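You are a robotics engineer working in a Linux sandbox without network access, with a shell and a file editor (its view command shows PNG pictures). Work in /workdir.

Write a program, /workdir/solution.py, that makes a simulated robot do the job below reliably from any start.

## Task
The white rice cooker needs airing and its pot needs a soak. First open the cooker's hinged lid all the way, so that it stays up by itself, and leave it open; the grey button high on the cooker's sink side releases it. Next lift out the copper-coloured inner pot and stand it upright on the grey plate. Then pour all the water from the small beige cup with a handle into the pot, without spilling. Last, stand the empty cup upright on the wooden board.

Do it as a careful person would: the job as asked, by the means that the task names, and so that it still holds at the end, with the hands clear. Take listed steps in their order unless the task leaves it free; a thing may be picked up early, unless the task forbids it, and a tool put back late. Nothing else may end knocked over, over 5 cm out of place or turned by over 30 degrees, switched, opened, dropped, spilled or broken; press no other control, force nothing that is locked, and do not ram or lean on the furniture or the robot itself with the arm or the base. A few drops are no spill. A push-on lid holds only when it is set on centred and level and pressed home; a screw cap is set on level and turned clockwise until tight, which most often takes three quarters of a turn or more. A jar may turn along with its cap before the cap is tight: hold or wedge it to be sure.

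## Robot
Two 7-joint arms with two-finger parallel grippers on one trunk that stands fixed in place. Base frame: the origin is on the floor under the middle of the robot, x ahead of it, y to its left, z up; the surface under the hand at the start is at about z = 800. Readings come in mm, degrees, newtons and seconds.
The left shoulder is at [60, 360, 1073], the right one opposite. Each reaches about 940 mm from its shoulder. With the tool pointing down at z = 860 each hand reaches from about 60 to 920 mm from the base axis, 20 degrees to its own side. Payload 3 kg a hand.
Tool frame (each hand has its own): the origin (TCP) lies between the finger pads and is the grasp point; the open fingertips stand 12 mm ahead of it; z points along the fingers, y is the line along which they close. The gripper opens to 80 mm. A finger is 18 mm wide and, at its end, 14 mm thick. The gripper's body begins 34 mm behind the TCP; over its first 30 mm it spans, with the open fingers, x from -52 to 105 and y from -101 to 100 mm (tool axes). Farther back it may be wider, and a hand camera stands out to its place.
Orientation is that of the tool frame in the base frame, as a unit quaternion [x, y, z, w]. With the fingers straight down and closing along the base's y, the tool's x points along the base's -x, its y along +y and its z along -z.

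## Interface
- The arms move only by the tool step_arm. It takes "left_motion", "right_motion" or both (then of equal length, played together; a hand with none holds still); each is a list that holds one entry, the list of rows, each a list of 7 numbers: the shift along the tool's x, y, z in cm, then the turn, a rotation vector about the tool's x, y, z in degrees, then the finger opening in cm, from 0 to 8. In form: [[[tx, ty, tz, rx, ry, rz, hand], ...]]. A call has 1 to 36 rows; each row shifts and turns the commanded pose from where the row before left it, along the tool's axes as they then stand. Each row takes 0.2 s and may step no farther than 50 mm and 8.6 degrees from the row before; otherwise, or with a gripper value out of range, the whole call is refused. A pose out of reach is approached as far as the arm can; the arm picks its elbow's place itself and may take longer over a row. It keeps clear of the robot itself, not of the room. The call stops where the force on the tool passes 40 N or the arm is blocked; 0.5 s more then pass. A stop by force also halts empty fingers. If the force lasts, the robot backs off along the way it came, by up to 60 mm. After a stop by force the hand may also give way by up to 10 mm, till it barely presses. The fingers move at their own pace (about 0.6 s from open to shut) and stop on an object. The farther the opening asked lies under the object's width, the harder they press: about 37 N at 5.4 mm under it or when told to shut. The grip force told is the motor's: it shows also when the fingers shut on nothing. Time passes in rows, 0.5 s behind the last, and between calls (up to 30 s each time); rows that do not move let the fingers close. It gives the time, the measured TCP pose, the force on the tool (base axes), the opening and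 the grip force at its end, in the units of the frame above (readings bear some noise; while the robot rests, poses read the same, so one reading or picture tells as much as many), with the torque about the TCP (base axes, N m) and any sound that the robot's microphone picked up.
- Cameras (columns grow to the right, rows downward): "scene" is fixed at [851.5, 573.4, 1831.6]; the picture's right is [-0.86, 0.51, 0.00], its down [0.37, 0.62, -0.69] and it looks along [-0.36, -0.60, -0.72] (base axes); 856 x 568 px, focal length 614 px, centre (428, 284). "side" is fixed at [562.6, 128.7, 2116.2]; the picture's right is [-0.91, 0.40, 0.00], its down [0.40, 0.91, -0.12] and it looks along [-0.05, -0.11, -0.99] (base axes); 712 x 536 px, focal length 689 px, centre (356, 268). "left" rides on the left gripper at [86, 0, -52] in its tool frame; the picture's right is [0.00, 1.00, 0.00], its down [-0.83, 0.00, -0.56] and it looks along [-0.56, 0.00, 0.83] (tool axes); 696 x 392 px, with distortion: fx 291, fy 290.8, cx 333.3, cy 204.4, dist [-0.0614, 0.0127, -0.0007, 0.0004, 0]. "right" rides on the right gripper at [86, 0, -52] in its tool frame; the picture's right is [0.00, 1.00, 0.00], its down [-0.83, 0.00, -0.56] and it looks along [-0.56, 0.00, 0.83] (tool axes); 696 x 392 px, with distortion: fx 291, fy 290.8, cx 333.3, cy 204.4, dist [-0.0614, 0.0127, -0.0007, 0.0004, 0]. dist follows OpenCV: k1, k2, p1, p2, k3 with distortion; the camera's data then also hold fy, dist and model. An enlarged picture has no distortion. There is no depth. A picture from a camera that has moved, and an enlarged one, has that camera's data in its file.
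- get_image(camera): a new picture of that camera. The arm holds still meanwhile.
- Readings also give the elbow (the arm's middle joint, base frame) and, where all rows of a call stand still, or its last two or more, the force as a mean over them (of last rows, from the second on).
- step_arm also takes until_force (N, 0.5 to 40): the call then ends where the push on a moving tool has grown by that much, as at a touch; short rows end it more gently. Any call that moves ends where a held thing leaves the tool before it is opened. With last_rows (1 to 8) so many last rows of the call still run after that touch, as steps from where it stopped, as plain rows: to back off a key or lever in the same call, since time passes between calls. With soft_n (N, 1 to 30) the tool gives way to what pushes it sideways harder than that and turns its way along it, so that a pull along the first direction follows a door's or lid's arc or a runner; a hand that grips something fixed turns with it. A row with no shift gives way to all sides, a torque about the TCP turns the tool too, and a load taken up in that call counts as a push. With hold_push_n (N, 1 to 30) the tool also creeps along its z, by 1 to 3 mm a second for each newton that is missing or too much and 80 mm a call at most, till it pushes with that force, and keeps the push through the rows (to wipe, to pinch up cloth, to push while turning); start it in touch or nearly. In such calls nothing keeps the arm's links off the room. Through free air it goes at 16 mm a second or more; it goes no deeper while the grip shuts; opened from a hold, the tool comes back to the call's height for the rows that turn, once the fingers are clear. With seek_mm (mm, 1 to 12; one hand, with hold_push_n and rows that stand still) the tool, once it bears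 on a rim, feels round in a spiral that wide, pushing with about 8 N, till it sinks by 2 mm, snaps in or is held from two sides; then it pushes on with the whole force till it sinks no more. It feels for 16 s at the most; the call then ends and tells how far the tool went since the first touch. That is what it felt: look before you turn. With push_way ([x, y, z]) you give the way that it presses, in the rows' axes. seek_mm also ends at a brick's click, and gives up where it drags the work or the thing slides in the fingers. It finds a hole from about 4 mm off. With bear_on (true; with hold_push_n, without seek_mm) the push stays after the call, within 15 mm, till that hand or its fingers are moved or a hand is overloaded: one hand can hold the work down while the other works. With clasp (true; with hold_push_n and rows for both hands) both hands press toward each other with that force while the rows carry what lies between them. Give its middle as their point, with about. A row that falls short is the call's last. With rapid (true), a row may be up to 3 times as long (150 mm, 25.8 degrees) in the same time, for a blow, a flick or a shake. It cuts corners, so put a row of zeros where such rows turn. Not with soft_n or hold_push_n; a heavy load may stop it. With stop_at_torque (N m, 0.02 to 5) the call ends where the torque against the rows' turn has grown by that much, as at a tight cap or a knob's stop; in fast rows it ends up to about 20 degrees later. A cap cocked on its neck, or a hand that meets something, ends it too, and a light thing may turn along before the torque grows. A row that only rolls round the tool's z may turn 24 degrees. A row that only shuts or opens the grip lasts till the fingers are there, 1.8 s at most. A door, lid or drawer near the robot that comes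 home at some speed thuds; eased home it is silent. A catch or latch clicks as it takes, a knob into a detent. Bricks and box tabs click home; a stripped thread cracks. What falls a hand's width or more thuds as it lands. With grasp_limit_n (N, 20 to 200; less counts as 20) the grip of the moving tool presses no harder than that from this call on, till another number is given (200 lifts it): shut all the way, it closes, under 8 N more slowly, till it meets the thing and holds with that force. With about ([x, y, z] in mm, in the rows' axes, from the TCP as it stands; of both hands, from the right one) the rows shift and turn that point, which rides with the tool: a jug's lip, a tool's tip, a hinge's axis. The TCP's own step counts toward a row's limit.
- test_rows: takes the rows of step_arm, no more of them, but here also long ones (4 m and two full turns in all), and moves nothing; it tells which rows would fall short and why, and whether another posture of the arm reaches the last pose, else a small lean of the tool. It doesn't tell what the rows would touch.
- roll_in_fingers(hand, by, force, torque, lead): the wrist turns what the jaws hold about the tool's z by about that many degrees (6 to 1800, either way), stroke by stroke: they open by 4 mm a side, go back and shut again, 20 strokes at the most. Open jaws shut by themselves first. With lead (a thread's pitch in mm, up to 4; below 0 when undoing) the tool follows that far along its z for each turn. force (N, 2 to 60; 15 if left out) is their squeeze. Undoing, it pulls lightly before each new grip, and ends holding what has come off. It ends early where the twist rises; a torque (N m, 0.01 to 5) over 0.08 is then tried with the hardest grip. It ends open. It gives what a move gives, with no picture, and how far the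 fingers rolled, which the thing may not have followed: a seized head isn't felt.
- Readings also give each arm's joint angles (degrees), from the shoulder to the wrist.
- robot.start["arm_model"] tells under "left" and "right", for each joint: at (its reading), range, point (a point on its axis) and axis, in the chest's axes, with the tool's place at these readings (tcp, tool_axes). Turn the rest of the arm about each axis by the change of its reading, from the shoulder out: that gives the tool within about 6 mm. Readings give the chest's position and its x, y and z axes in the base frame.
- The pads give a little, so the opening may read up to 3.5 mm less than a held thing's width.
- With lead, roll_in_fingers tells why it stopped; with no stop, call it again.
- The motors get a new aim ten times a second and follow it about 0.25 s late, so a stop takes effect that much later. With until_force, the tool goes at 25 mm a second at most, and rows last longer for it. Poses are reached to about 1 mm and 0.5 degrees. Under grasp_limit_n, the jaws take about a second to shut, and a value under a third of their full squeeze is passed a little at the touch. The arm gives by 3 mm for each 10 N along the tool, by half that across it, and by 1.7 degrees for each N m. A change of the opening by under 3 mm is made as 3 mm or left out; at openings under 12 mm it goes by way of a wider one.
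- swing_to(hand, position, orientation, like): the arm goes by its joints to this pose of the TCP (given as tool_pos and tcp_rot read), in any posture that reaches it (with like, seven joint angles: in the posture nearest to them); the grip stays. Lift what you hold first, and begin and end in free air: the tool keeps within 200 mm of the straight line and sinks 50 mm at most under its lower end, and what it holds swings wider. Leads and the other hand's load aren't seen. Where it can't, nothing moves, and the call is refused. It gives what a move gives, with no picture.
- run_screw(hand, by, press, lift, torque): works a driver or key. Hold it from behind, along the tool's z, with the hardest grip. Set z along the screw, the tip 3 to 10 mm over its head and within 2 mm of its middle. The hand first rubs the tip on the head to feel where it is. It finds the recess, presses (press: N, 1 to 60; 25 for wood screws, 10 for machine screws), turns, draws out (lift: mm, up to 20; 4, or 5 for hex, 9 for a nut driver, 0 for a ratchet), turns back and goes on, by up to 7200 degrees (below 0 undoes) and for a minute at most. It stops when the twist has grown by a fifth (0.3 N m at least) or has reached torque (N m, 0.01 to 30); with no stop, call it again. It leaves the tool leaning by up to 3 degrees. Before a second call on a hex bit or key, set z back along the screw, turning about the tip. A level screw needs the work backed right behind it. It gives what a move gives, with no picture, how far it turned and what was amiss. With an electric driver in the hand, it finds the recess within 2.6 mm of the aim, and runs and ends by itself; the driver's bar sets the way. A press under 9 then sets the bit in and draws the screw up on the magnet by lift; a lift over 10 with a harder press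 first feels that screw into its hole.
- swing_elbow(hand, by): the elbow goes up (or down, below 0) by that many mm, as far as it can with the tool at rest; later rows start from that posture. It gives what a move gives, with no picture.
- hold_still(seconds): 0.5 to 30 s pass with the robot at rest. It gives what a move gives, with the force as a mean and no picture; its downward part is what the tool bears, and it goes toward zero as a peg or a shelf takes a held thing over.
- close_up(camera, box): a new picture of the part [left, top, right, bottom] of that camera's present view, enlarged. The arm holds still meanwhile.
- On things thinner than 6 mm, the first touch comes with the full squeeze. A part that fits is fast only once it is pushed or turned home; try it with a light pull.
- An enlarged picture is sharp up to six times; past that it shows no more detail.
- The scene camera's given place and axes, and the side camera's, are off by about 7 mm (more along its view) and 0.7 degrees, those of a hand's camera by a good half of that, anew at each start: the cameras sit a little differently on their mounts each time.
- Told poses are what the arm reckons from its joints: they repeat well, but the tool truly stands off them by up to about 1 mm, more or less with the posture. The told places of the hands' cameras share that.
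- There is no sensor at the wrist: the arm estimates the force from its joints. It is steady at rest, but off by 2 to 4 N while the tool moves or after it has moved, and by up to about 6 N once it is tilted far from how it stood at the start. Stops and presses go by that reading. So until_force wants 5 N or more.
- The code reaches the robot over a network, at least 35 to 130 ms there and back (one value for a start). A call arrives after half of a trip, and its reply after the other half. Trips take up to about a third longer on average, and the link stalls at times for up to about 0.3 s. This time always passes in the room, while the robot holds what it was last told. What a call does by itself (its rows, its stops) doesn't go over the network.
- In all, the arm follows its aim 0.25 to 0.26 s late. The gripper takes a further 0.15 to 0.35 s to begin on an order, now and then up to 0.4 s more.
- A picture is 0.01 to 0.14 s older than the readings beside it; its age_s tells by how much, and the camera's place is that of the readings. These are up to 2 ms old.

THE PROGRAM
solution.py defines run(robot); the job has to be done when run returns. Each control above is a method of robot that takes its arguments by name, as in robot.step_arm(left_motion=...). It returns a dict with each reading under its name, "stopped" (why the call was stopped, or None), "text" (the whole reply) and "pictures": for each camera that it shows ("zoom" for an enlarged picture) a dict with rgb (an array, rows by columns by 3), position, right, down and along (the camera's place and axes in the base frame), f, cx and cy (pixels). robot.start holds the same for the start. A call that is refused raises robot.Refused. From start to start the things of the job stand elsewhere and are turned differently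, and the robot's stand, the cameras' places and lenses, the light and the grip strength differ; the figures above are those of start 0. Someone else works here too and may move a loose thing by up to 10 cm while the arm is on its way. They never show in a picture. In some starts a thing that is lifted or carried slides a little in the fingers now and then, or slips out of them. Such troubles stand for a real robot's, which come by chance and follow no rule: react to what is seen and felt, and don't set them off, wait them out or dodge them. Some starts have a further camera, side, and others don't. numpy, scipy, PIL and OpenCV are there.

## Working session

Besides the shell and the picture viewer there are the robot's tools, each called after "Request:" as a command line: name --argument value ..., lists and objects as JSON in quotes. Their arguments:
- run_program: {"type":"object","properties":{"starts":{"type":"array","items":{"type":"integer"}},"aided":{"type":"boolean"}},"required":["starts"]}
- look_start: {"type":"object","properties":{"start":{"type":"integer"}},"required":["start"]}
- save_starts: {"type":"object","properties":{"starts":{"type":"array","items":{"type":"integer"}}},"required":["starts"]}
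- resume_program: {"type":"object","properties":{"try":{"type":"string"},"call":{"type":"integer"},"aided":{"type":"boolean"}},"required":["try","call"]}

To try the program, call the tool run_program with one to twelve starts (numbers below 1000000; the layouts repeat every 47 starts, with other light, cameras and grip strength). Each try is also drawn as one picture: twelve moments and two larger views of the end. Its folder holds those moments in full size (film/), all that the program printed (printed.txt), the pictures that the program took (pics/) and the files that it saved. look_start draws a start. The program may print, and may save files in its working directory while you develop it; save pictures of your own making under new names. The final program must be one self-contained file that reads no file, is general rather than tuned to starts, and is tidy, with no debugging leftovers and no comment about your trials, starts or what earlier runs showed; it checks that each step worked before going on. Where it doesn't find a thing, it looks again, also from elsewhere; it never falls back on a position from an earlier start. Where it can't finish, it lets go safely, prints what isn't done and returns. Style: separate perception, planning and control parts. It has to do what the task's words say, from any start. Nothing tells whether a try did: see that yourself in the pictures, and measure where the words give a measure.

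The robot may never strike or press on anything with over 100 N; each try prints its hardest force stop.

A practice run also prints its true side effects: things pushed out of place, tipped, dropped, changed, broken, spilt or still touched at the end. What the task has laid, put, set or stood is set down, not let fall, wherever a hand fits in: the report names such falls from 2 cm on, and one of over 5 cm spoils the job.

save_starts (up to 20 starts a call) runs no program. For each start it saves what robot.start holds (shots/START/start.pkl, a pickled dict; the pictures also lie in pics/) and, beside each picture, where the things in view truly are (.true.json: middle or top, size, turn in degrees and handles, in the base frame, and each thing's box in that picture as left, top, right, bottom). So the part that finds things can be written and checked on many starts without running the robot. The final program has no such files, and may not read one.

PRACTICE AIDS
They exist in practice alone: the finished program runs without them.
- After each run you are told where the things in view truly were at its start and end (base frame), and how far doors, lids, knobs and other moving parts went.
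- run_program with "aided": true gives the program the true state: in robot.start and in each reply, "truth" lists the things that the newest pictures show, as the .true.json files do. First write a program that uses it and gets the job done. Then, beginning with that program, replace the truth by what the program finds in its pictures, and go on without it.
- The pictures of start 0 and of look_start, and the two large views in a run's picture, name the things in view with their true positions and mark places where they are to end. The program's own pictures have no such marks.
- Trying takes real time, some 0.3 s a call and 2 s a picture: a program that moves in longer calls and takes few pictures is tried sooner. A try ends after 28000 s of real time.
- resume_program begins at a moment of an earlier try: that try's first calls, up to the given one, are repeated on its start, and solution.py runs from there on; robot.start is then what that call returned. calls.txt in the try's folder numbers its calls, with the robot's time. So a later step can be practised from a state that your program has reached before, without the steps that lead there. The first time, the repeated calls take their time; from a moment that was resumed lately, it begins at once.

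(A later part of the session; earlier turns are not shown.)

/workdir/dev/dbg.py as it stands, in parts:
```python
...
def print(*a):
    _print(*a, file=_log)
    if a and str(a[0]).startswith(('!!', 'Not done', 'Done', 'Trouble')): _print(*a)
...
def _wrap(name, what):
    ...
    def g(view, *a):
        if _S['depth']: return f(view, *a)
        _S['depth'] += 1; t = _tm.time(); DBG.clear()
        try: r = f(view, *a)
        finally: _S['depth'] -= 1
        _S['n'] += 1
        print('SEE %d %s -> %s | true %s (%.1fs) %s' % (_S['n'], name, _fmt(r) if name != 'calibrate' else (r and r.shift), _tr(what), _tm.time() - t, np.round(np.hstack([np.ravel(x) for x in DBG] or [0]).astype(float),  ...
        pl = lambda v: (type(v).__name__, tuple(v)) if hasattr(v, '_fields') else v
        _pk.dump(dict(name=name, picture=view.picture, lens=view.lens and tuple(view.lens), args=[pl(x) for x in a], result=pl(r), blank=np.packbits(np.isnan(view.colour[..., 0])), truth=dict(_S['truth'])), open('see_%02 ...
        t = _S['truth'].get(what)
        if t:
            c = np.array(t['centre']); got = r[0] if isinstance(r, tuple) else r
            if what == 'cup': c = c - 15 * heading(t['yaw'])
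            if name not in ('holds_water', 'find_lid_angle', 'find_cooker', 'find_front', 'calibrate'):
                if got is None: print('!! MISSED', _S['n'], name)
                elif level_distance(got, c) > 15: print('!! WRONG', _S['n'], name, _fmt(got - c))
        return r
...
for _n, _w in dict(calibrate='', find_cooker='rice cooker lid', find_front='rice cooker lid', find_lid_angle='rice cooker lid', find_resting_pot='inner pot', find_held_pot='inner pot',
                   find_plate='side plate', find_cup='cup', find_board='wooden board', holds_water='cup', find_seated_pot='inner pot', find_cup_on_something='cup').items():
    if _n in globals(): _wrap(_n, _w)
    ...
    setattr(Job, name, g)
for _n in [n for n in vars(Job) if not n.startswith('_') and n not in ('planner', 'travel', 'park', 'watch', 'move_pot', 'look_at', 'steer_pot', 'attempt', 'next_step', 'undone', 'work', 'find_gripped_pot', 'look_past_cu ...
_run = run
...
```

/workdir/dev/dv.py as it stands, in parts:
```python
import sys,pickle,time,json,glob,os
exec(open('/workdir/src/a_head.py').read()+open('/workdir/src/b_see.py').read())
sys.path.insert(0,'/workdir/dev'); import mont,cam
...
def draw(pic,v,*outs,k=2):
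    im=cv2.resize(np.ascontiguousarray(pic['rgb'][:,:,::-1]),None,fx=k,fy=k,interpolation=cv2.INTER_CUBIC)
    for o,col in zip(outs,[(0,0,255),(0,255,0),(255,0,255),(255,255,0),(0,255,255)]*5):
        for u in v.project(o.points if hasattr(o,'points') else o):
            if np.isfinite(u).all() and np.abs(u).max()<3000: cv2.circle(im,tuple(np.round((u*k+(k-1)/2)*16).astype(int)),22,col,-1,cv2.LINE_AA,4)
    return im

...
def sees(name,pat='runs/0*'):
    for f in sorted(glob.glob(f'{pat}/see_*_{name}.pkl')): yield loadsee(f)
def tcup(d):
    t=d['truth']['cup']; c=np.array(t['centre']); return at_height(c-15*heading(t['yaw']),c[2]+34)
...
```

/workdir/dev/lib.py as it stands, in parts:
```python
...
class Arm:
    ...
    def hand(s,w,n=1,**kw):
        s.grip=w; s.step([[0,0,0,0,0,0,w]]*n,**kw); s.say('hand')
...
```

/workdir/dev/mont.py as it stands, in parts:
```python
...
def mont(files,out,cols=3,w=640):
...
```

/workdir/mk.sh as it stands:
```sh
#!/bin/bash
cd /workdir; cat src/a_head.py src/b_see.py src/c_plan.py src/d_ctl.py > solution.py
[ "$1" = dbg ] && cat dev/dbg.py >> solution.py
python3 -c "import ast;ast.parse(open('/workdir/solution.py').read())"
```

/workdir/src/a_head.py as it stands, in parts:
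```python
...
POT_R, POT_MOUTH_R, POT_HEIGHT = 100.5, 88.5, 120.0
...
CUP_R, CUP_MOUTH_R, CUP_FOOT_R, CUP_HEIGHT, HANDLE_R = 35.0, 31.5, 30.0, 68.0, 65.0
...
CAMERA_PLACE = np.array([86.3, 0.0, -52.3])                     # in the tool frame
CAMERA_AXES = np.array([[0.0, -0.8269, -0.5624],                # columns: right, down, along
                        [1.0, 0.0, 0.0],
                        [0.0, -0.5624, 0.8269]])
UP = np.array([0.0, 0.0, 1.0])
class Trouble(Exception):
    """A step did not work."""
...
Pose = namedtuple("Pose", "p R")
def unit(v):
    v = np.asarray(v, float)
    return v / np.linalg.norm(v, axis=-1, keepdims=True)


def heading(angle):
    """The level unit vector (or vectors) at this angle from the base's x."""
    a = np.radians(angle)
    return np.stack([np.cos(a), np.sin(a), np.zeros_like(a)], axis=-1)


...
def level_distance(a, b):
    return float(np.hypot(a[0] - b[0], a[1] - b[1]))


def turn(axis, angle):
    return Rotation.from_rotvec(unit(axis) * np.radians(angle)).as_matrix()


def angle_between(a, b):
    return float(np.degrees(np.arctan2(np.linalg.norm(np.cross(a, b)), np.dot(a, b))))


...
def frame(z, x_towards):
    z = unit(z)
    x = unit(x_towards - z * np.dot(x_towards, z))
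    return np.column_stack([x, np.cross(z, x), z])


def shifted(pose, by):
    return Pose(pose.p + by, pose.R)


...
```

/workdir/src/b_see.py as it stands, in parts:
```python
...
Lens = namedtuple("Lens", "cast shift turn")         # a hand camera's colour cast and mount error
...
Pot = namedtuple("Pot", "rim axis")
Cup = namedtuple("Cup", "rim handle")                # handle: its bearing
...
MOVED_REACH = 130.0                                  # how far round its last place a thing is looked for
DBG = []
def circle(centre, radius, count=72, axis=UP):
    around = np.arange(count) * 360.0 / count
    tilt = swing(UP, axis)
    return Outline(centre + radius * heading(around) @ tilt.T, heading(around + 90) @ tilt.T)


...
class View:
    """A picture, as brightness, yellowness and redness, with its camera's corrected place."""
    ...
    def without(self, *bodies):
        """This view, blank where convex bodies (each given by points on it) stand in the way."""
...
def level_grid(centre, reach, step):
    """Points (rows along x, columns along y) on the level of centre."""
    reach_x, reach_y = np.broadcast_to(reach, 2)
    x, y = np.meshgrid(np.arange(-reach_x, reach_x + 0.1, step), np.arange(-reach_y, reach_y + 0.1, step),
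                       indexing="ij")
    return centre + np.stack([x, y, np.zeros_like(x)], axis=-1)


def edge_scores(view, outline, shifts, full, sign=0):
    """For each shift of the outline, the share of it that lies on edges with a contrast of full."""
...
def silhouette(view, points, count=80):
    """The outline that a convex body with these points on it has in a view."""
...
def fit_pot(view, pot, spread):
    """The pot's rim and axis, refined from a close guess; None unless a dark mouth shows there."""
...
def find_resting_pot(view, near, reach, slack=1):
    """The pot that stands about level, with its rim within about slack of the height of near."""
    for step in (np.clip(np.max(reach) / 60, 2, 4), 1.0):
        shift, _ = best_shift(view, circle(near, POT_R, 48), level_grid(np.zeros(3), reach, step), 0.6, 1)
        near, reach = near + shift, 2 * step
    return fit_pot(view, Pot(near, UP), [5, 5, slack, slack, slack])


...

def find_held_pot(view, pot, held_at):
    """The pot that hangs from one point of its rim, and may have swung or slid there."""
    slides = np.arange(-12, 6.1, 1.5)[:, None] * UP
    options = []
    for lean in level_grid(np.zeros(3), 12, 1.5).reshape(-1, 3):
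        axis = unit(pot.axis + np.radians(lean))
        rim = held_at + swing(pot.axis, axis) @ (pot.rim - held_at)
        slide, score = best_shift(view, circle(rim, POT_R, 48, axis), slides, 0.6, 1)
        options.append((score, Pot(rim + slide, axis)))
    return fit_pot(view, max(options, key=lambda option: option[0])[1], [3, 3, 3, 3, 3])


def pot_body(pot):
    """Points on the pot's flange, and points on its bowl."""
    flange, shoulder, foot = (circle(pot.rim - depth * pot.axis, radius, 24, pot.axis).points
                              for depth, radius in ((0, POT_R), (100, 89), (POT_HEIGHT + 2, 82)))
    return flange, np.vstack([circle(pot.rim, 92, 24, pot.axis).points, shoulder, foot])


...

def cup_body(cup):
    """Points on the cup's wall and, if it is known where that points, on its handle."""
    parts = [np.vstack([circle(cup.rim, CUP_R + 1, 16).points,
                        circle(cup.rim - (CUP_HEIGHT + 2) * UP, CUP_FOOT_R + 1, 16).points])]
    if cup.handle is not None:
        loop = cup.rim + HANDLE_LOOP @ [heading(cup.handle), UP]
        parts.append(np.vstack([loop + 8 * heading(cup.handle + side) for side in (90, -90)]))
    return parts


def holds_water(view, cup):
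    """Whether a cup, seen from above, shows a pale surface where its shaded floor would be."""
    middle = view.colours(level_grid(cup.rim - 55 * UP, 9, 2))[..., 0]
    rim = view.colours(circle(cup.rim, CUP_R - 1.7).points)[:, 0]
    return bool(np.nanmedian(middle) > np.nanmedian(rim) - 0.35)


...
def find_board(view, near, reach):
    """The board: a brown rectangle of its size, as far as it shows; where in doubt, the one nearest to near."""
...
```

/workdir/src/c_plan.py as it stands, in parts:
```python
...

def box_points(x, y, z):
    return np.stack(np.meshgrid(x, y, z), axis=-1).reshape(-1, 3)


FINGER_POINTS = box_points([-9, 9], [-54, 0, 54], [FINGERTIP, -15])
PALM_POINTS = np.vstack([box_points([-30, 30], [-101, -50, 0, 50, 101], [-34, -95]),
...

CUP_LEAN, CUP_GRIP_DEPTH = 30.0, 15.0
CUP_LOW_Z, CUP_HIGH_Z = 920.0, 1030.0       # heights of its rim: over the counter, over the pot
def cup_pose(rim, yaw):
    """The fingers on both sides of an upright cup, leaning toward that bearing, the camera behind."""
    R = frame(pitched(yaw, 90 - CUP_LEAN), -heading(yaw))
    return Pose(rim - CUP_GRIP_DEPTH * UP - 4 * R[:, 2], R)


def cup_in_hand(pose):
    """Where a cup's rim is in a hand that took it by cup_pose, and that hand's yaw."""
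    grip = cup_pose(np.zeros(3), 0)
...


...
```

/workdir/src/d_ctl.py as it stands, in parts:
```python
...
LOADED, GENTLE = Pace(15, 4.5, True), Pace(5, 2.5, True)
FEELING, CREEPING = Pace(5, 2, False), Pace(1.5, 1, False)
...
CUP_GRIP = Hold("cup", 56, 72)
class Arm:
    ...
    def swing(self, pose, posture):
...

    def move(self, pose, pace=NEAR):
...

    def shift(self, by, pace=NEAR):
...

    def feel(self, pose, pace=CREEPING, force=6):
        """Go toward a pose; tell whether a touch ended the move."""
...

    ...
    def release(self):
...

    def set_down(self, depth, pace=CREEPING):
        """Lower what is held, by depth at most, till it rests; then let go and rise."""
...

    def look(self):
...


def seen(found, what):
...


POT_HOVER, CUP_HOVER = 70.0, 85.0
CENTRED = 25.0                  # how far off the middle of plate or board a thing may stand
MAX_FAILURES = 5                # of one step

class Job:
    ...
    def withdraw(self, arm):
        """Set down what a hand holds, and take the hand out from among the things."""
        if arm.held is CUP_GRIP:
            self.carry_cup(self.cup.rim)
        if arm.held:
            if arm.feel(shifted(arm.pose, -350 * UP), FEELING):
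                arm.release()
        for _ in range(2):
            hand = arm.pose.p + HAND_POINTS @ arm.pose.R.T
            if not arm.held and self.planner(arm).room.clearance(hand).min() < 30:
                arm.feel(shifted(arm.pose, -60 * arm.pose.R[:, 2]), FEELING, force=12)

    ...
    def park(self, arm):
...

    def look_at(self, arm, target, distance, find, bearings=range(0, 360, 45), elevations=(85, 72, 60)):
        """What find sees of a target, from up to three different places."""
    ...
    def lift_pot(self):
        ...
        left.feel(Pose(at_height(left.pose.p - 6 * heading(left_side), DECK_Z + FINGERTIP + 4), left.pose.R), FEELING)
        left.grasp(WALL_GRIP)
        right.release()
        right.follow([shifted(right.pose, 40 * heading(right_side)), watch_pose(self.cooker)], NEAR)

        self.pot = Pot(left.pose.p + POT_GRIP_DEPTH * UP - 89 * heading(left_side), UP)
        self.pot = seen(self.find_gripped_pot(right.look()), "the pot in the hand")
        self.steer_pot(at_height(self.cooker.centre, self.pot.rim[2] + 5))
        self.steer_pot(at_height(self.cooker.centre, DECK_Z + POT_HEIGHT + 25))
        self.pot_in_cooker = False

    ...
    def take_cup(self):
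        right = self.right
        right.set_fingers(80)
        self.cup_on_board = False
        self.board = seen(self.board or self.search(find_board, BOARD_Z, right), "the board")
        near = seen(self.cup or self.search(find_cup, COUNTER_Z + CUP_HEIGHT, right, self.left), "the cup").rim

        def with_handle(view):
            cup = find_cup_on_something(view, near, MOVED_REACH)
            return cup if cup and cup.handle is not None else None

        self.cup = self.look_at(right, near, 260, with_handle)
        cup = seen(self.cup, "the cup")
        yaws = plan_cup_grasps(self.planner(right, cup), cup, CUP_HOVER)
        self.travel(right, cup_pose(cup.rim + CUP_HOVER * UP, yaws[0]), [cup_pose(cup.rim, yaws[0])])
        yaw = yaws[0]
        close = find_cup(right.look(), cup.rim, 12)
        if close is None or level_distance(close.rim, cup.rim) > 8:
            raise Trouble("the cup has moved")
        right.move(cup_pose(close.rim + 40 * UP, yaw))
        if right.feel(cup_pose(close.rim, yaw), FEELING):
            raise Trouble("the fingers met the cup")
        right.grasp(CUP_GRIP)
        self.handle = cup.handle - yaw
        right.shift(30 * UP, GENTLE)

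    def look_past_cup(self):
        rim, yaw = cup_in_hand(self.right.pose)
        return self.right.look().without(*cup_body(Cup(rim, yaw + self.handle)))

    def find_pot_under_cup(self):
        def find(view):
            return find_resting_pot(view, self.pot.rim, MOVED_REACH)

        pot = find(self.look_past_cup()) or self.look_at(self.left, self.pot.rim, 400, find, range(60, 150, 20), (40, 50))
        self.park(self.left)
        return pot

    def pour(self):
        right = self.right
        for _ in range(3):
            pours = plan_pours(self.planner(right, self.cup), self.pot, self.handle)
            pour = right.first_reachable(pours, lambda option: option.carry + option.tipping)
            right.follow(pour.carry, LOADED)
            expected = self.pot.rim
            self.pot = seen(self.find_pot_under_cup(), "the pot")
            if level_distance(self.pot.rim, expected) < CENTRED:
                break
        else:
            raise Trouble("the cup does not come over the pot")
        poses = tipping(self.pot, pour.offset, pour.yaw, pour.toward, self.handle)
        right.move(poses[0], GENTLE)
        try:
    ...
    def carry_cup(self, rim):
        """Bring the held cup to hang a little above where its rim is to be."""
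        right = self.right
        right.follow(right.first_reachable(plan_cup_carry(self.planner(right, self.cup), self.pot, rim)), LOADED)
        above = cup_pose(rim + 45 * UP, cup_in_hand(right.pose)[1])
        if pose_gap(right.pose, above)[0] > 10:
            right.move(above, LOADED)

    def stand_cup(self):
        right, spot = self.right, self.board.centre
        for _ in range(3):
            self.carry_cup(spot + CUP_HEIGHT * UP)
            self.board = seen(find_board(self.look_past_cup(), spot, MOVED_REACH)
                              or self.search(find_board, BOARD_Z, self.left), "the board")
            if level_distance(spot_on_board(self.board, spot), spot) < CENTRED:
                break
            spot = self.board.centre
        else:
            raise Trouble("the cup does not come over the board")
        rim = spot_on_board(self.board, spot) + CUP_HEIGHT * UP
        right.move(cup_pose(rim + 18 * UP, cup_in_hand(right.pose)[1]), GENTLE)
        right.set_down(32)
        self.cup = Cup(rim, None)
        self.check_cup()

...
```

```bash
cd /workdir && python3 - <<'E'
import re
s=open('src/b_see.py').read()
s=s.replace('''def holds_water(view, cup):''','''def find_cup_slide(view, rim, hand):
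    """How far the held cup has slid (mm) and swung (degrees) from hanging upright with its rim there."""
    wall, forward = cup_body(Cup(rim, None), 48, 0)[0], np.cross(hand.R[:, 1], UP)
    slides = np.array([down * UP + ahead * forward for down in np.arange(-30, 5.0) for ahead in np.arange(-9, 10, 1.5)])
    options = []
    for swung in range(-24, 25, 3):
        outline = silhouette(view, hand.p + (wall - hand.p) @ turn(hand.R[:, 1], swung).T)
        scores = sum(edge_scores(view, outline, slides + aside * hand.R[:, 1], 0.25) for aside in (-0.5, 0.5)) / 2
        options.append((scores.max(), np.linalg.norm(slides[scores.argmax()]), abs(swung)))
    DBG.append(max(options))
    return max(options)[1:]


def holds_water(view, cup):''')
s=s.replace('''def cup_body(cup):
    """Points on the cup's wall and, if it is known where that points, on its handle."""
    parts = [np.vstack([circle(cup.rim, CUP_R + 1, 16).points,
                        circle(cup.rim - (CUP_HEIGHT + 2) * UP, CUP_FOOT_R + 1, 16).points])]''','''def cup_body(cup, count=16, margin=1):
    """Points on the cup's wall and, if it is known where that points, on its handle."""
    parts = [np.vstack([circle(cup.rim, CUP_R + margin, count).points,
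                        circle(cup.rim - (CUP_HEIGHT + 2 * margin) * UP, CUP_FOOT_R + margin, count).points])]''')
open('src/b_see.py','w').write(s)
E
cat > dev/t13.py <<'E'
exec(open('/workdir/dev/dv.py').read()); exec(open('/workdir/src/c_plan.py').read())
def hand_of(pic):
    A=np.column_stack([pic['right'],pic['down'],pic['along']]); R=A@CAMERA_AXES.T; R=frame(R[:,2],R[:,0])
    return Pose(np.array(pic['position'])-R@CAMERA_PLACE,R)
ims=[]
pat=sys.argv[1] if len(sys.argv)>1 else 'runs/02[4-7]*'
for name in ('find_resting_pot','find_board'):
  for d in sees(name,pat):
    if 'cup' not in d['truth']: continue
    h=hand_of(d['picture']); t=tcup(d)
    if np.linalg.norm(h.p-t)>45: continue
    v=View(d['picture'],Lens(*d['lens'])); rim,yaw=cup_in_hand(h); DBG.clear(); t0=time.time()
    r=find_cup_slide(v,rim,h)
    print(d['f'][:22].ljust(22),np.round(DBG[0],2),'true',np.round(t-rim),d['truth']['cup']['tilt'],'%.1fs'%(time.time()-t0))
    ims.append(draw(d['picture'],v,silhouette(v,cup_body(Cup(rim,None),48,0)[0]),k=1))
mont.mont(ims[:12],'/workdir/out/m.png',3,480)
E
python3 dev/t13.py
```

```text
024_s14_19_find_restin [0.79 1.   3.  ] true [ 1. -2. -0.] 0 0.2s
024_s17_23_find_restin [0.76 0.   6.  ] true [-1.  0. -1.] 0 0.2s
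024_s7_19_find_resting [0.79 1.   3.  ] true [-2. -1.  0.] 0 0.2s
024_s8_19_find_resting [0.56 3.16 9.  ] true [-0. -1. -0.] 0 0.2s
025_s47_20_find_restin [0.63 1.5  0.  ] true [-1.  1. -0.] 0 0.2s
025_s48_19_find_restin [0.65 4.61 0.  ] true [-0.  1. -1.] 0 0.2s
025_s49_19_find_restin [0.65 1.8  3.  ] true [-0.  1. -0.] 1 0.2s
025_s50_19_find_restin [0.6 1.  3. ] true [-1.  0.  0.] 0 0.2s
025_s51_19_find_restin [0.55 1.   3.  ] true [ 1. -0. -1.] 0 0.2s
025_s52_19_find_restin [0.76 1.5  0.  ] true [-0. -1. -0.] 0 0.2s
025_s55_19_find_restin [0.75 3.   0.  ] true [ 1. -1. -0.] 0 0.2s
025_s64_19_find_restin [0.61 1.   3.  ] true [ 1. -1. -0.] 0 0.2s
027_s102_21_find_resti [0.52 4.   6.  ] true [-0. -0. -0.] 0 0.2s
027_s53_19_find_restin [0.91 4.61 3.  ] true [ 2. -6.  1.] 0 0.2s
027_s54_19_find_restin [0.73 1.8  3.  ] true [-1.  1.  0.] 0 0.2s
027_s55_19_find_restin [0.76 3.16 0.  ] true [ 1. -0. -1.] 0 0.2s
027_s56_19_find_restin [0.55 2.   6.  ] true [-0. -1. -0.] 0 0.2s
027_s57_19_find_restin [ 0.76 21.21  0.  ] true [ -1.  -0. -21.] 1 0.2s
024_s14_20_find_board  [0.72 3.   9.  ] true [ 0. -2. -0.] 0 0.2s
024_s17_24_find_board  [0.82 1.5  6.  ] true [-0.  2. -0.] 0 0.2s
024_s7_20_find_board   [0.6  4.92 9.  ] true [ 3. -1. -0.] 1 0.2s
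024_s8_21_find_board   [0.51 4.24 6.  ] true [-1. -0. -1.] 1 0.2s
024_s8_23_find_board   [0.52 4.24 6.  ] true [-1. -1. -1.] 1 0.2s
024_s8_25_find_board   [0.52 4.24 6.  ] true [-1. -1. -1.] 1 0.2s
024_s8_27_find_board   [0.54 4.24 6.  ] true [-1. -1. -0.] 1 0.2s
025_s47_21_find_board  [0.57 3.   0.  ] true [ 2.  0. -0.] 0 0.2s
025_s48_20_find_board  [0.66 1.8  3.  ] true [-0.  1. -1.] 0 0.2s
025_s49_20_find_board  [0.6 1.8 3. ] true [-1.  1.  0.] 0 0.2s
025_s50_20_find_board  [0.55 0.   6.  ] true [1. 1. 1.] 0 0.2s
025_s51_20_find_board  [0.53 1.   6.  ] true [ 1. -1. -1.] 0 0.2s
025_s52_20_find_board  [0.65 3.16 0.  ] true [ 0. -1.  1.] 1 0.3s
025_s55_20_find_board  [0.68 2.   3.  ] true [ 1. -0.  1.] 0 0.3s
025_s55_21_find_board  [0.76 2.   3.  ] true [ 1. -1. -0.] 0 0.2s
025_s55_22_find_board  [0.76 2.   3.  ] true [ 1.  0. -0.] 0 0.3s
025_s55_24_find_board  [ 0.67  3.   12.  ] true [ 1. -0. -0.] 0 0.3s
025_s55_25_find_board  [0.71 3.16 9.  ] true [ 1. -0.  0.] 0 0.3s
025_s55_26_find_board  [0.68 2.5  6.  ] true [1. 0. 0.] 0 0.3s
025_s55_27_find_board  [0.68 1.8  3.  ] true [2. 0. 0.] 0 0.2s
025_s55_28_find_board  [0.68 3.16 9.  ] true [ 1. -0.  0.] 0 0.2s
025_s55_29_find_board  [0.71 3.16 9.  ] true [1. 0. 0.] 0 0.2s
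025_s55_30_find_board  [0.74 3.16 9.  ] true [ 1.  0. -1.] 0 0.2s
025_s55_32_find_board  [0.69 3.16 9.  ] true [ 0. -0.  0.] 0 0.2s
025_s55_33_find_board  [0.72 3.16 9.  ] true [1. 0. 1.] 0 0.2s
025_s55_34_find_board  [0.69 3.16 9.  ] true [ 1. -0. -0.] 0 0.2s
025_s55_35_find_board  [0.71 3.16 9.  ] true [1. 0. 0.] 0 0.2s
025_s55_36_find_board  [0.7 3.  0. ] true [ 1. -0.  0.] 0 0.2s
025_s64_20_find_board  [0.57 1.   3.  ] true [ 1. -3.  1.] 1 0.2s
027_s102_22_find_board [0.45 1.8  6.  ] true [-1. -0. -0.] 0 0.3s
027_s53_20_find_board  [0.8  3.16 3.  ] true [-1. -6. -0.] 1 0.2s
027_s54_20_find_board  [ 0.46  4.92 12.  ] true [-3.  1.  1.] 2 0.2s
027_s55_21_find_board  [0.7  4.61 0.  ] true [ 1. -0. -1.] 0 0.2s
027_s56_21_find_board  [0.51 2.   6.  ] true [ 2. -2. -0.] 0 0.2s
027_s57_20_find_board  [ 0.8  22.46  9.  ] true [  3.  -1. -19.] 5 0.2s
```

View /workdir/out/m.png

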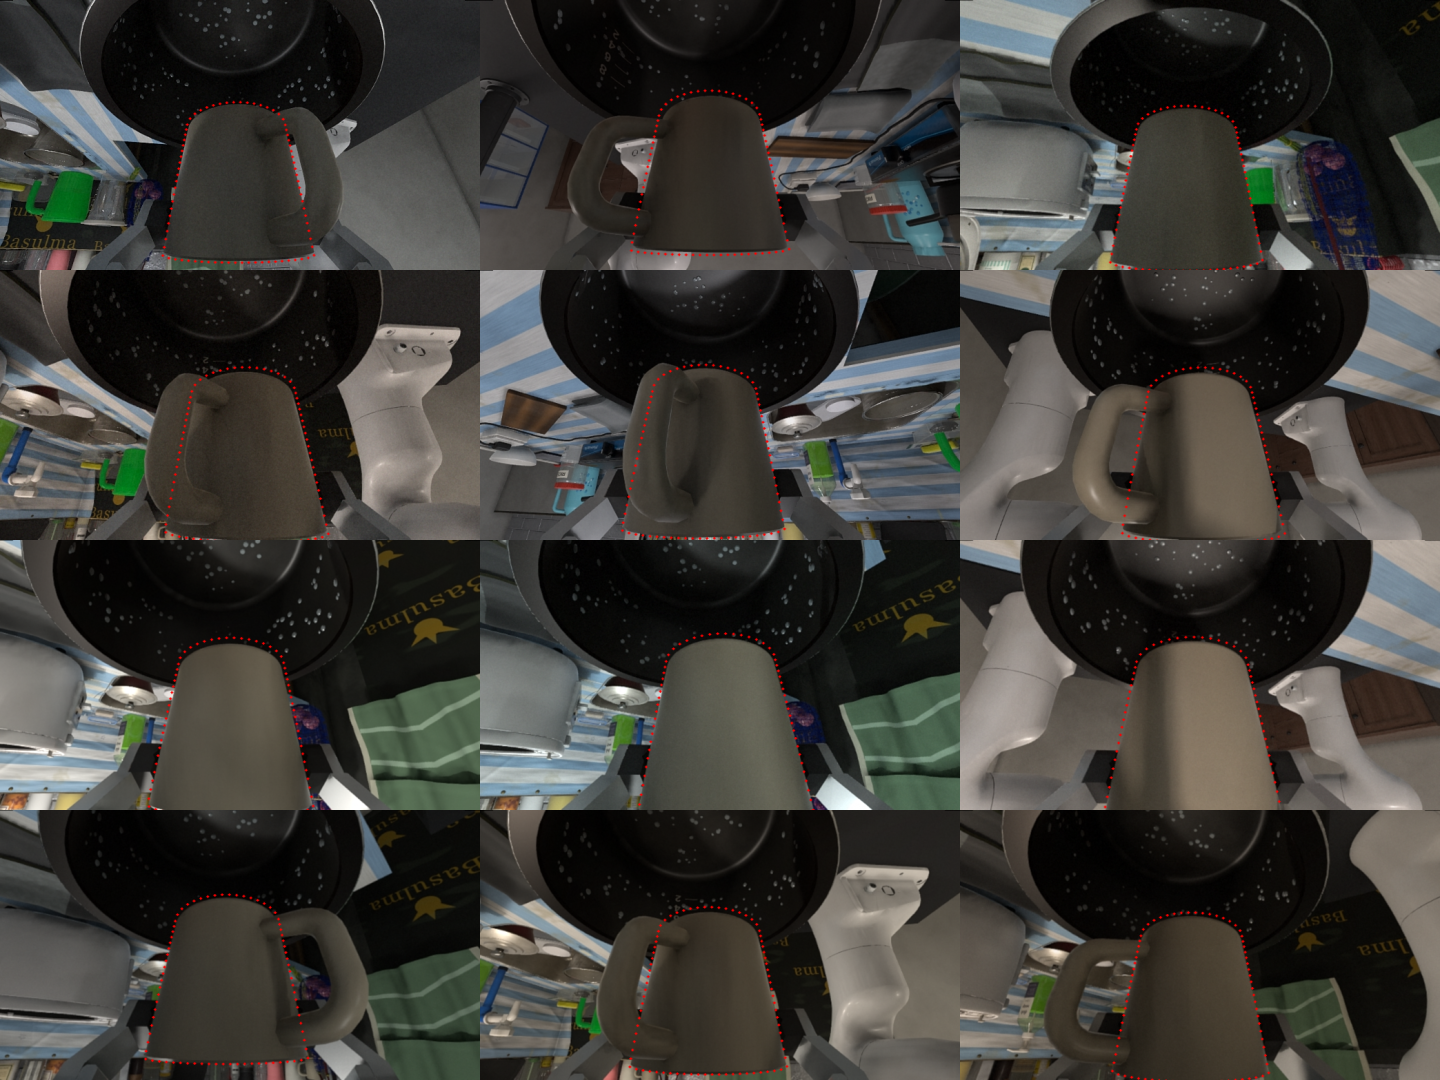

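```bash
cd /workdir && python3 - <<'E'
s=open('src/b_see.py').read()
a=s.index('def find_cup_slide'); b=s.index('def holds_water')
s=s[:a]+'''def find_cup_slide(view, rim, yaw):
    """The shift of the held cup from where its rim should be, between fingers that close across that yaw."""
    wall = np.vstack([circle(rim - depth * UP, radius, 48).points
                      for depth, radius in ((0, CUP_R), (CUP_HEIGHT - 5, CUP_FOOT_R), (CUP_HEIGHT, CUP_FOOT_R - 3))])
    slides = box_points(np.arange(-9, 10, 1.5), [-1, 0, 1], np.arange(-32, 5.0)) @ turn(UP, yaw).T
    scores = edge_scores(view, silhouette(view, wall), slides, 0.25) - np.linalg.norm(slides, axis=1) / 300
    DBG.append(scores.max())
    return slides[scores.argmax()]


'''+s[b:]
s=s.replace('''def cup_body(cup, count=16, margin=1):
    """Points on the cup's wall and, if it is known where that points, on its handle."""
    parts = [np.vstack([circle(cup.rim, CUP_R + margin, count).points,
                        circle(cup.rim - (CUP_HEIGHT + 2 * margin) * UP, CUP_FOOT_R + margin, count).points])]''','''def cup_body(cup):
    """Points on the cup's wall and, if it is known where that points, on its handle."""
    parts = [np.vstack([circle(cup.rim, CUP_R + 1, 16).points,
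                        circle(cup.rim - (CUP_HEIGHT + 2) * UP, CUP_FOOT_R + 1, 16).points])]''')
open('src/b_see.py','w').write(s)
s=open('src/c_plan.py').read()
bp='''def box_points(x, y, z):
    return np.stack(np.meshgrid(x, y, z), axis=-1).reshape(-1, 3)


'''
s=s.replace(bp,'')
open('src/c_plan.py','w').write(s)
s=open('src/a_head.py').read()
s=s.replace('def shifted(pose, by):',bp+'def shifted(pose, by):')
open('src/a_head.py','w').write(s)
E
sed -i 's/r=find_cup_slide(v,rim,h)/r=find_cup_slide(v,rim,yaw)/; s/np.round(DBG\[0\],2)/np.round(DBG[0],2),np.round(r),round(np.linalg.norm(r))/; /ims.append/d; /mont.mont/d' dev/t13.py; python3 dev/t13.py | awk '!/025_s55_2[3-9]|025_s55_3/'
```

```text
024_s14_19_find_restin 0.79 [ 0.  0. -1.] 1 true [ 1. -2. -0.] 0 0.0s
024_s17_23_find_restin 0.74 [-0. -1. -1.] 2 true [-1.  0. -1.] 0 0.0s
024_s7_19_find_resting 0.76 [ 0.  0. -1.] 1 true [-2. -1.  0.] 0 0.0s
024_s8_19_find_resting 0.6 [ 0.  1. -1.] 2 true [-0. -1. -0.] 0 0.0s
025_s47_20_find_restin 0.65 [0. 0. 0.] 0 true [-1.  1. -0.] 0 0.0s
025_s48_19_find_restin 0.72 [-3. -1. -1.] 3 true [-0.  1. -1.] 0 0.0s
025_s49_19_find_restin 0.67 [ 1.  1. -1.] 2 true [-0.  1. -0.] 1 0.0s
025_s50_19_find_restin 0.66 [0. 0. 0.] 0 true [-1.  0.  0.] 0 0.0s
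025_s51_19_find_restin 0.57 [-1. -1. -2.] 2 true [ 1. -0. -1.] 0 0.0s
025_s52_19_find_restin 0.81 [0. 0. 0.] 0 true [-0. -1. -0.] 0 0.0s
025_s55_19_find_restin 0.81 [0. 1. 0.] 2 true [ 1. -1. -0.] 0 0.0s
025_s64_19_find_restin 0.64 [0. 0. 0.] 0 true [ 1. -1. -0.] 0 0.0s
027_s102_21_find_resti 0.55 [ 0.  1. -2.] 2 true [-0. -0. -0.] 0 0.0s
027_s53_19_find_restin 0.9 [ 1. -4.  0.] 4 true [ 2. -6.  1.] 0 0.0s
027_s54_19_find_restin 0.72 [ 1.  1. -1.] 2 true [-1.  1.  0.] 0 0.0s
027_s55_19_find_restin 0.82 [ 0.  1. -1.] 2 true [ 1. -0. -1.] 0 0.0s
027_s56_19_find_restin 0.59 [ 1.  1. -3.] 3 true [-0. -1. -0.] 0 0.0s
027_s57_19_find_restin 0.7 [ -2.   0. -21.] 21 true [ -1.  -0. -21.] 1 0.0s
024_s14_20_find_board  0.77 [ 0.  0. -1.] 1 true [ 0. -2. -0.] 0 0.0s
024_s17_24_find_board  0.75 [-0.  3. -1.] 3 true [-0.  2. -0.] 0 0.0s
024_s7_20_find_board   0.59 [0. 0. 0.] 0 true [ 3. -1. -0.] 1 0.0s
024_s8_21_find_board   0.57 [ 1.  1. -1.] 2 true [-1. -0. -1.] 1 0.0s
024_s8_23_find_board   0.58 [ 1.  1. -1.] 2 true [-1. -1. -1.] 1 0.0s
024_s8_25_find_board   0.58 [ 1.  1. -1.] 2 true [-1. -1. -1.] 1 0.0s
024_s8_27_find_board   0.59 [ 1.  1. -1.] 2 true [-1. -1. -0.] 1 0.0s
025_s47_21_find_board  0.59 [-1.  1.  0.] 2 true [ 2.  0. -0.] 0 0.0s
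025_s48_20_find_board  0.65 [-3.  1. -1.] 3 true [-0.  1. -1.] 0 0.0s
025_s49_20_find_board  0.67 [1. 1. 0.] 2 true [-1.  1.  0.] 0 0.0s
025_s50_20_find_board  0.59 [0. 0. 0.] 0 true [1. 1. 1.] 0 0.0s
025_s51_20_find_board  0.59 [-0.  1. -2.] 2 true [ 1. -1. -1.] 0 0.0s
025_s52_20_find_board  0.64 [-1. -1.  1.] 1 true [ 0. -1.  1.] 1 0.0s
025_s55_20_find_board  0.71 [1. 1. 0.] 2 true [ 1. -0.  1.] 0 0.0s
025_s55_21_find_board  0.77 [0. 0. 0.] 0 true [ 1. -1. -0.] 0 0.0s
025_s55_22_find_board  0.8 [0. 0. 0.] 0 true [ 1.  0. -0.] 0 0.0s
025_s64_20_find_board  0.65 [0. 0. 0.] 0 true [ 1. -3.  1.] 1 0.0s
027_s102_22_find_board 0.49 [ 3.  2. -3.] 4 true [-1. -0. -0.] 0 0.0s
027_s53_20_find_board  0.78 [-1. -3.  0.] 3 true [-1. -6. -0.] 1 0.0s
027_s54_20_find_board  0.52 [-5.  3. -1.] 6 true [-3.  1.  1.] 2 0.0s
027_s55_21_find_board  0.72 [ 1.  1. -1.] 2 true [ 1. -0. -1.] 0 0.0s
027_s56_21_find_board  0.5 [-1.  1. -2.] 2 true [ 2. -2. -0.] 0 0.0s
027_s57_20_find_board  0.55 [  1.   0. -16.] 16 true [  3.  -1. -19.] 5 0.0s
```

```bash
cd /workdir && python3 - <<'E'
s=open('src/c_plan.py').read()
s=s.replace("CUP_LEAN, CUP_GRIP_DEPTH = 30.0, 15.0","CUP_LEAN, CUP_GRIP_DEPTH = 30.0, 18.5")
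s=s.replace("CUP_GRIP_DEPTH * UP - 4 * R[:, 2], R)","CUP_GRIP_DEPTH * UP - 3 * R[:, 2], R)")
open('src/c_plan.py','w').write(s)

s=open('src/d_ctl.py').read()
s=s.replace('''MAX_FAILURES = 5 ''','''MAX_SLIDE = 9.0                 # of the cup in the fingers
MAX_FAILURES = 5 ''')
s=s.replace('''        if arm.held is CUP_GRIP:
            self.carry_cup(self.cup.rim)
        if arm.held:
            if arm.feel(shifted(arm.pose, -350 * UP), FEELING):
                arm.release()
''','''        if arm.held is CUP_GRIP:
            self.put_cup_back()
        elif arm.held and arm.feel(shifted(arm.pose, -350 * UP), FEELING):
            arm.release()
''')
s=s.replace('''        right.shift(30 * UP, GENTLE)

    def look_past_cup(self):
        rim, yaw = cup_in_hand(self.right.pose)
        return self.right.look().without(*cup_body(Cup(rim, yaw + self.handle)))

    def find_pot_under_cup(self):
        def find(view):
            return find_resting_pot(view, self.pot.rim, MOVED_REACH)

        pot = find(self.look_past_cup()) or self.look_at(self.left, self.pot.rim, 400, find, range(60, 150, 20), (40, 50))
        self.park(self.left)
        return pot
''','''        right.shift(30 * UP, GENTLE)
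        self.check_grip(right.look())

    def check_grip(self, view):
        """Put the cup back, to be taken anew, if it has slid in the fingers."""
        if np.linalg.norm(find_cup_slide(view, *cup_in_hand(self.right.pose))) > MAX_SLIDE:
            self.put_cup_back()
            raise Trouble("the cup slid in the fingers")

    def put_cup_back(self):
        if level_distance(cup_in_hand(self.right.pose)[0], self.cup.rim) > 10:
            self.carry_cup(self.cup.rim)
        self.right.set_down(cup_in_hand(self.right.pose)[0][2] - self.cup.rim[2] + 15)

    def past_cup(self, view):
        rim, yaw = cup_in_hand(self.right.pose)
        return view.without(*cup_body(Cup(rim, yaw + self.handle)))

    def find_pot_under_cup(self):
        def find(view):
            return find_resting_pot(view, self.pot.rim, MOVED_REACH)

        view = self.right.look()
        self.check_grip(view)
        pot = find(self.past_cup(view)) or self.look_at(self.left, self.pot.rim, 400, find, range(60, 150, 20), (40, 50))
        self.park(self.left)
        return pot
''')
s=s.replace('''            self.board = seen(find_board(self.look_past_cup(), spot, MOVED_REACH)
''','''            self.board = seen(find_board(self.past_cup(right.look()), spot, MOVED_REACH)
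''')
s=s.replace('''        right.move(cup_pose(rim + 18 * UP, cup_in_hand(right.pose)[1]), GENTLE)
        right.set_down(32)
''','''        right.move(cup_pose(rim + CUP_DROP * UP, cup_in_hand(right.pose)[1]), GENTLE)
        right.set_down(CUP_DROP + 12)
''')
s=s.replace("above = cup_pose(rim + 45 * UP,","above = cup_pose(rim + CUP_DROP * UP,")
s=s.replace('''POT_HOVER, CUP_HOVER = 70.0, 85.0
''','''POT_HOVER, CUP_HOVER = 70.0, 85.0       # of the empty hand, before it takes the thing
CUP_LAST_WAY = 40.0             # down to where the cup is to stand: gone by feel
''').replace("CUP_DROP","CUP_LAST_WAY")
open('src/d_ctl.py','w').write(s)

s=open('src/b_see.py').read()
old=s[s.index('def find_held_pot'):s.index('def pot_body')]
new='''def find_held_pot(view, pot, held_at):
    """The pot that hangs from one point of its rim, and may have swung or slid there."""
    slides = np.arange(-27, 6.1, 1.5)[:, None] * UP
    options = []
    for lean in level_grid(np.zeros(3), 18, 1.5).reshape(-1, 3):
        axis = unit(pot.axis + np.radians(lean))
        rim = held_at + swing(pot.axis, axis) @ (pot.rim - held_at)
        scores = edge_scores(view, circle(rim, POT_R, 48, axis), slides, 0.6, 1)
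        scores *= 1 - (np.linalg.norm(lean) + np.abs(slides[:, 2])) / 120
        options.append((scores.max(), Pot(rim + slides[scores.argmax()], axis)))
    return fit_pot(view, max(options, key=lambda option: option[0])[1], [3, 3, 3, 3, 3])


'''
s=s.replace(old,new)
open('src/b_see.py','w').write(s)
s=open('dev/dbg.py').read()
s=s.replace("find_cup_on_something='cup')","find_cup_on_something='cup', find_cup_slide='cup')").replace("'find_front', 'calibrate')","'find_front', 'calibrate', 'find_cup_slide')").replace("'look_past_cup'","'past_cup'")
open('dev/dbg.py','w').write(s)
E
cat > dev/t14.py <<'E'
exec(open('/workdir/dev/dv.py').read())
import random
errs=[]
for d in sees('find_held_pot',sys.argv[1]):
    t=d['truth'].get('inner pot'); 
    if d['result'] is None: continue
    r0=d['result']; out=[]
    for k,(sl,ln) in enumerate(((0,0),(18,0),(10,9))):
        pot,at=d['args']
        if k:   # pretend the expectation is off
            ax=unit(r0.axis+np.radians(ln)*heading(random.uniform(0,360))); at2=at+sl*UP; pot=Pot(at2+swing(r0.axis,ax)@(r0.rim-at),ax); at=at2
        t0=time.time(); r=find_held_pot(d['view'],pot,at)
        out.append('None' if r is None else '%4.1f/%3.1f'%(np.linalg.norm(r.rim-r0.rim),angle_between(r.axis,r0.axis)))
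    print(d['f'][:14].ljust(14),*out,'%.1fs'%(time.time()-t0))
E
python3 dev/t14.py 'runs/02[57]*'
```

```text
025_s47_09_fin  0.0/0.0  0.1/0.0  0.1/0.0 0.4s
025_s47_10_fin  0.0/0.0  0.8/0.1  0.7/0.1 0.4s
025_s47_13_fin  0.0/0.0  0.6/0.1  0.5/0.1 0.4s
025_s48_08_fin  0.0/0.0  0.3/0.0  0.5/0.0 0.4s
025_s48_09_fin  0.0/0.0  0.2/0.0  0.1/0.0 0.4s
025_s48_12_fin  0.0/0.0  1.1/0.2  1.1/0.1 0.4s
025_s49_08_fin  0.0/0.0  5.6/1.2  5.0/2.2 0.4s
025_s49_09_fin  0.0/0.0  0.1/0.0  0.1/0.1 0.4s
025_s49_12_fin  0.0/0.0  0.7/0.1  0.4/0.1 0.4s
025_s50_08_fin  0.0/0.0  0.8/0.1  0.8/0.1 0.4s
025_s50_09_fin  0.0/0.0  0.2/0.0  0.1/0.0 0.4s
025_s50_12_fin  0.0/0.0  3.1/1.2  3.0/1.2 0.4s
025_s51_08_fin  0.0/0.0  0.8/0.1  0.8/0.1 0.4s
025_s51_09_fin  0.0/0.0  0.2/0.1  0.2/0.1 0.4s
025_s51_12_fin  0.0/0.0  0.7/0.2  0.4/0.1 0.4s
025_s52_08_fin  0.0/0.0  0.5/0.1  0.5/0.0 0.4s
025_s52_09_fin  0.0/0.0  0.4/0.1  0.3/0.1 0.4s
025_s52_12_fin  0.0/0.0  2.0/0.2  2.2/0.1 0.4s
025_s55_08_fin  0.0/0.0  0.4/0.1  0.3/0.0 0.3s
025_s55_09_fin  0.0/0.0  0.2/0.0  0.2/0.0 0.4s
025_s55_12_fin  0.0/0.0  1.3/0.1  1.3/0.1 0.4s
025_s64_08_fin  0.0/0.0  0.9/0.1  0.8/0.1 0.4s
025_s64_09_fin  0.0/0.0  0.7/0.1  0.7/0.1 0.4s
025_s64_12_fin  0.0/0.0  0.7/0.2  0.6/0.2 0.4s
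027_s102_08_fi  0.0/0.0  0.6/0.1  0.6/0.1 0.4s
027_s102_09_fi  0.0/0.0  0.7/0.1  0.9/0.0 0.4s
027_s102_12_fi  0.0/0.0  0.9/0.1  0.8/0.0 0.4s
027_s53_08_fin  0.0/0.0  0.2/0.0  0.1/0.0 0.4s
027_s53_09_fin  0.0/0.0  0.6/0.1  0.4/0.0 0.3s
027_s53_12_fin  0.0/0.0  2.5/0.1  2.6/0.1 0.4s
027_s54_08_fin  0.0/0.0  0.1/0.0  0.2/0.0 0.4s
027_s54_09_fin  0.0/0.0  0.2/0.0  0.7/0.0 0.4s
027_s54_12_fin  0.0/0.0  1.4/0.1  1.2/0.1 0.4s
027_s55_08_fin  0.0/0.0  0.4/0.1  0.4/0.1 0.4s
027_s55_09_fin  0.0/0.0  0.7/0.0  0.9/0.0 0.4s
027_s55_12_fin  0.0/0.0  1.3/0.1  1.3/0.1 0.4s
027_s56_08_fin  0.0/0.0  0.4/0.0  0.5/0.0 0.4s
027_s56_09_fin  0.0/0.0  0.1/0.0  0.2/0.0 0.4s
027_s56_12_fin  0.0/0.0  0.5/0.1  0.7/0.1 0.4s
027_s57_08_fin  0.0/0.0  0.5/0.1  0.5/0.1 0.4s
027_s57_09_fin  0.0/0.0  0.3/0.1  0.3/0.1 0.4s
027_s57_12_fin  7.9/1.4  2.9/0.8  3.2/0.6 0.5s
```

```bash
cd /workdir && sed -i 's/DECK_Z + POT_HEIGHT + 25))/DECK_Z + POT_HEIGHT + 40))/' src/d_ctl.py && ./mk.sh dbg && cat > dev/brief.py <<'E'
import sys,re
for d in sys.argv[1:]:
    L=open(d+'/log.txt').read().split('\n')
    print('##',d)
    for i,l in enumerate(L):
        if l.startswith(('Trouble','!!','Not done','    TEST')) or 'slide' in l or 'passed its limit' in l or 'thud' in l: print('  ',l[:190])
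E
```

```text
(no output)
```

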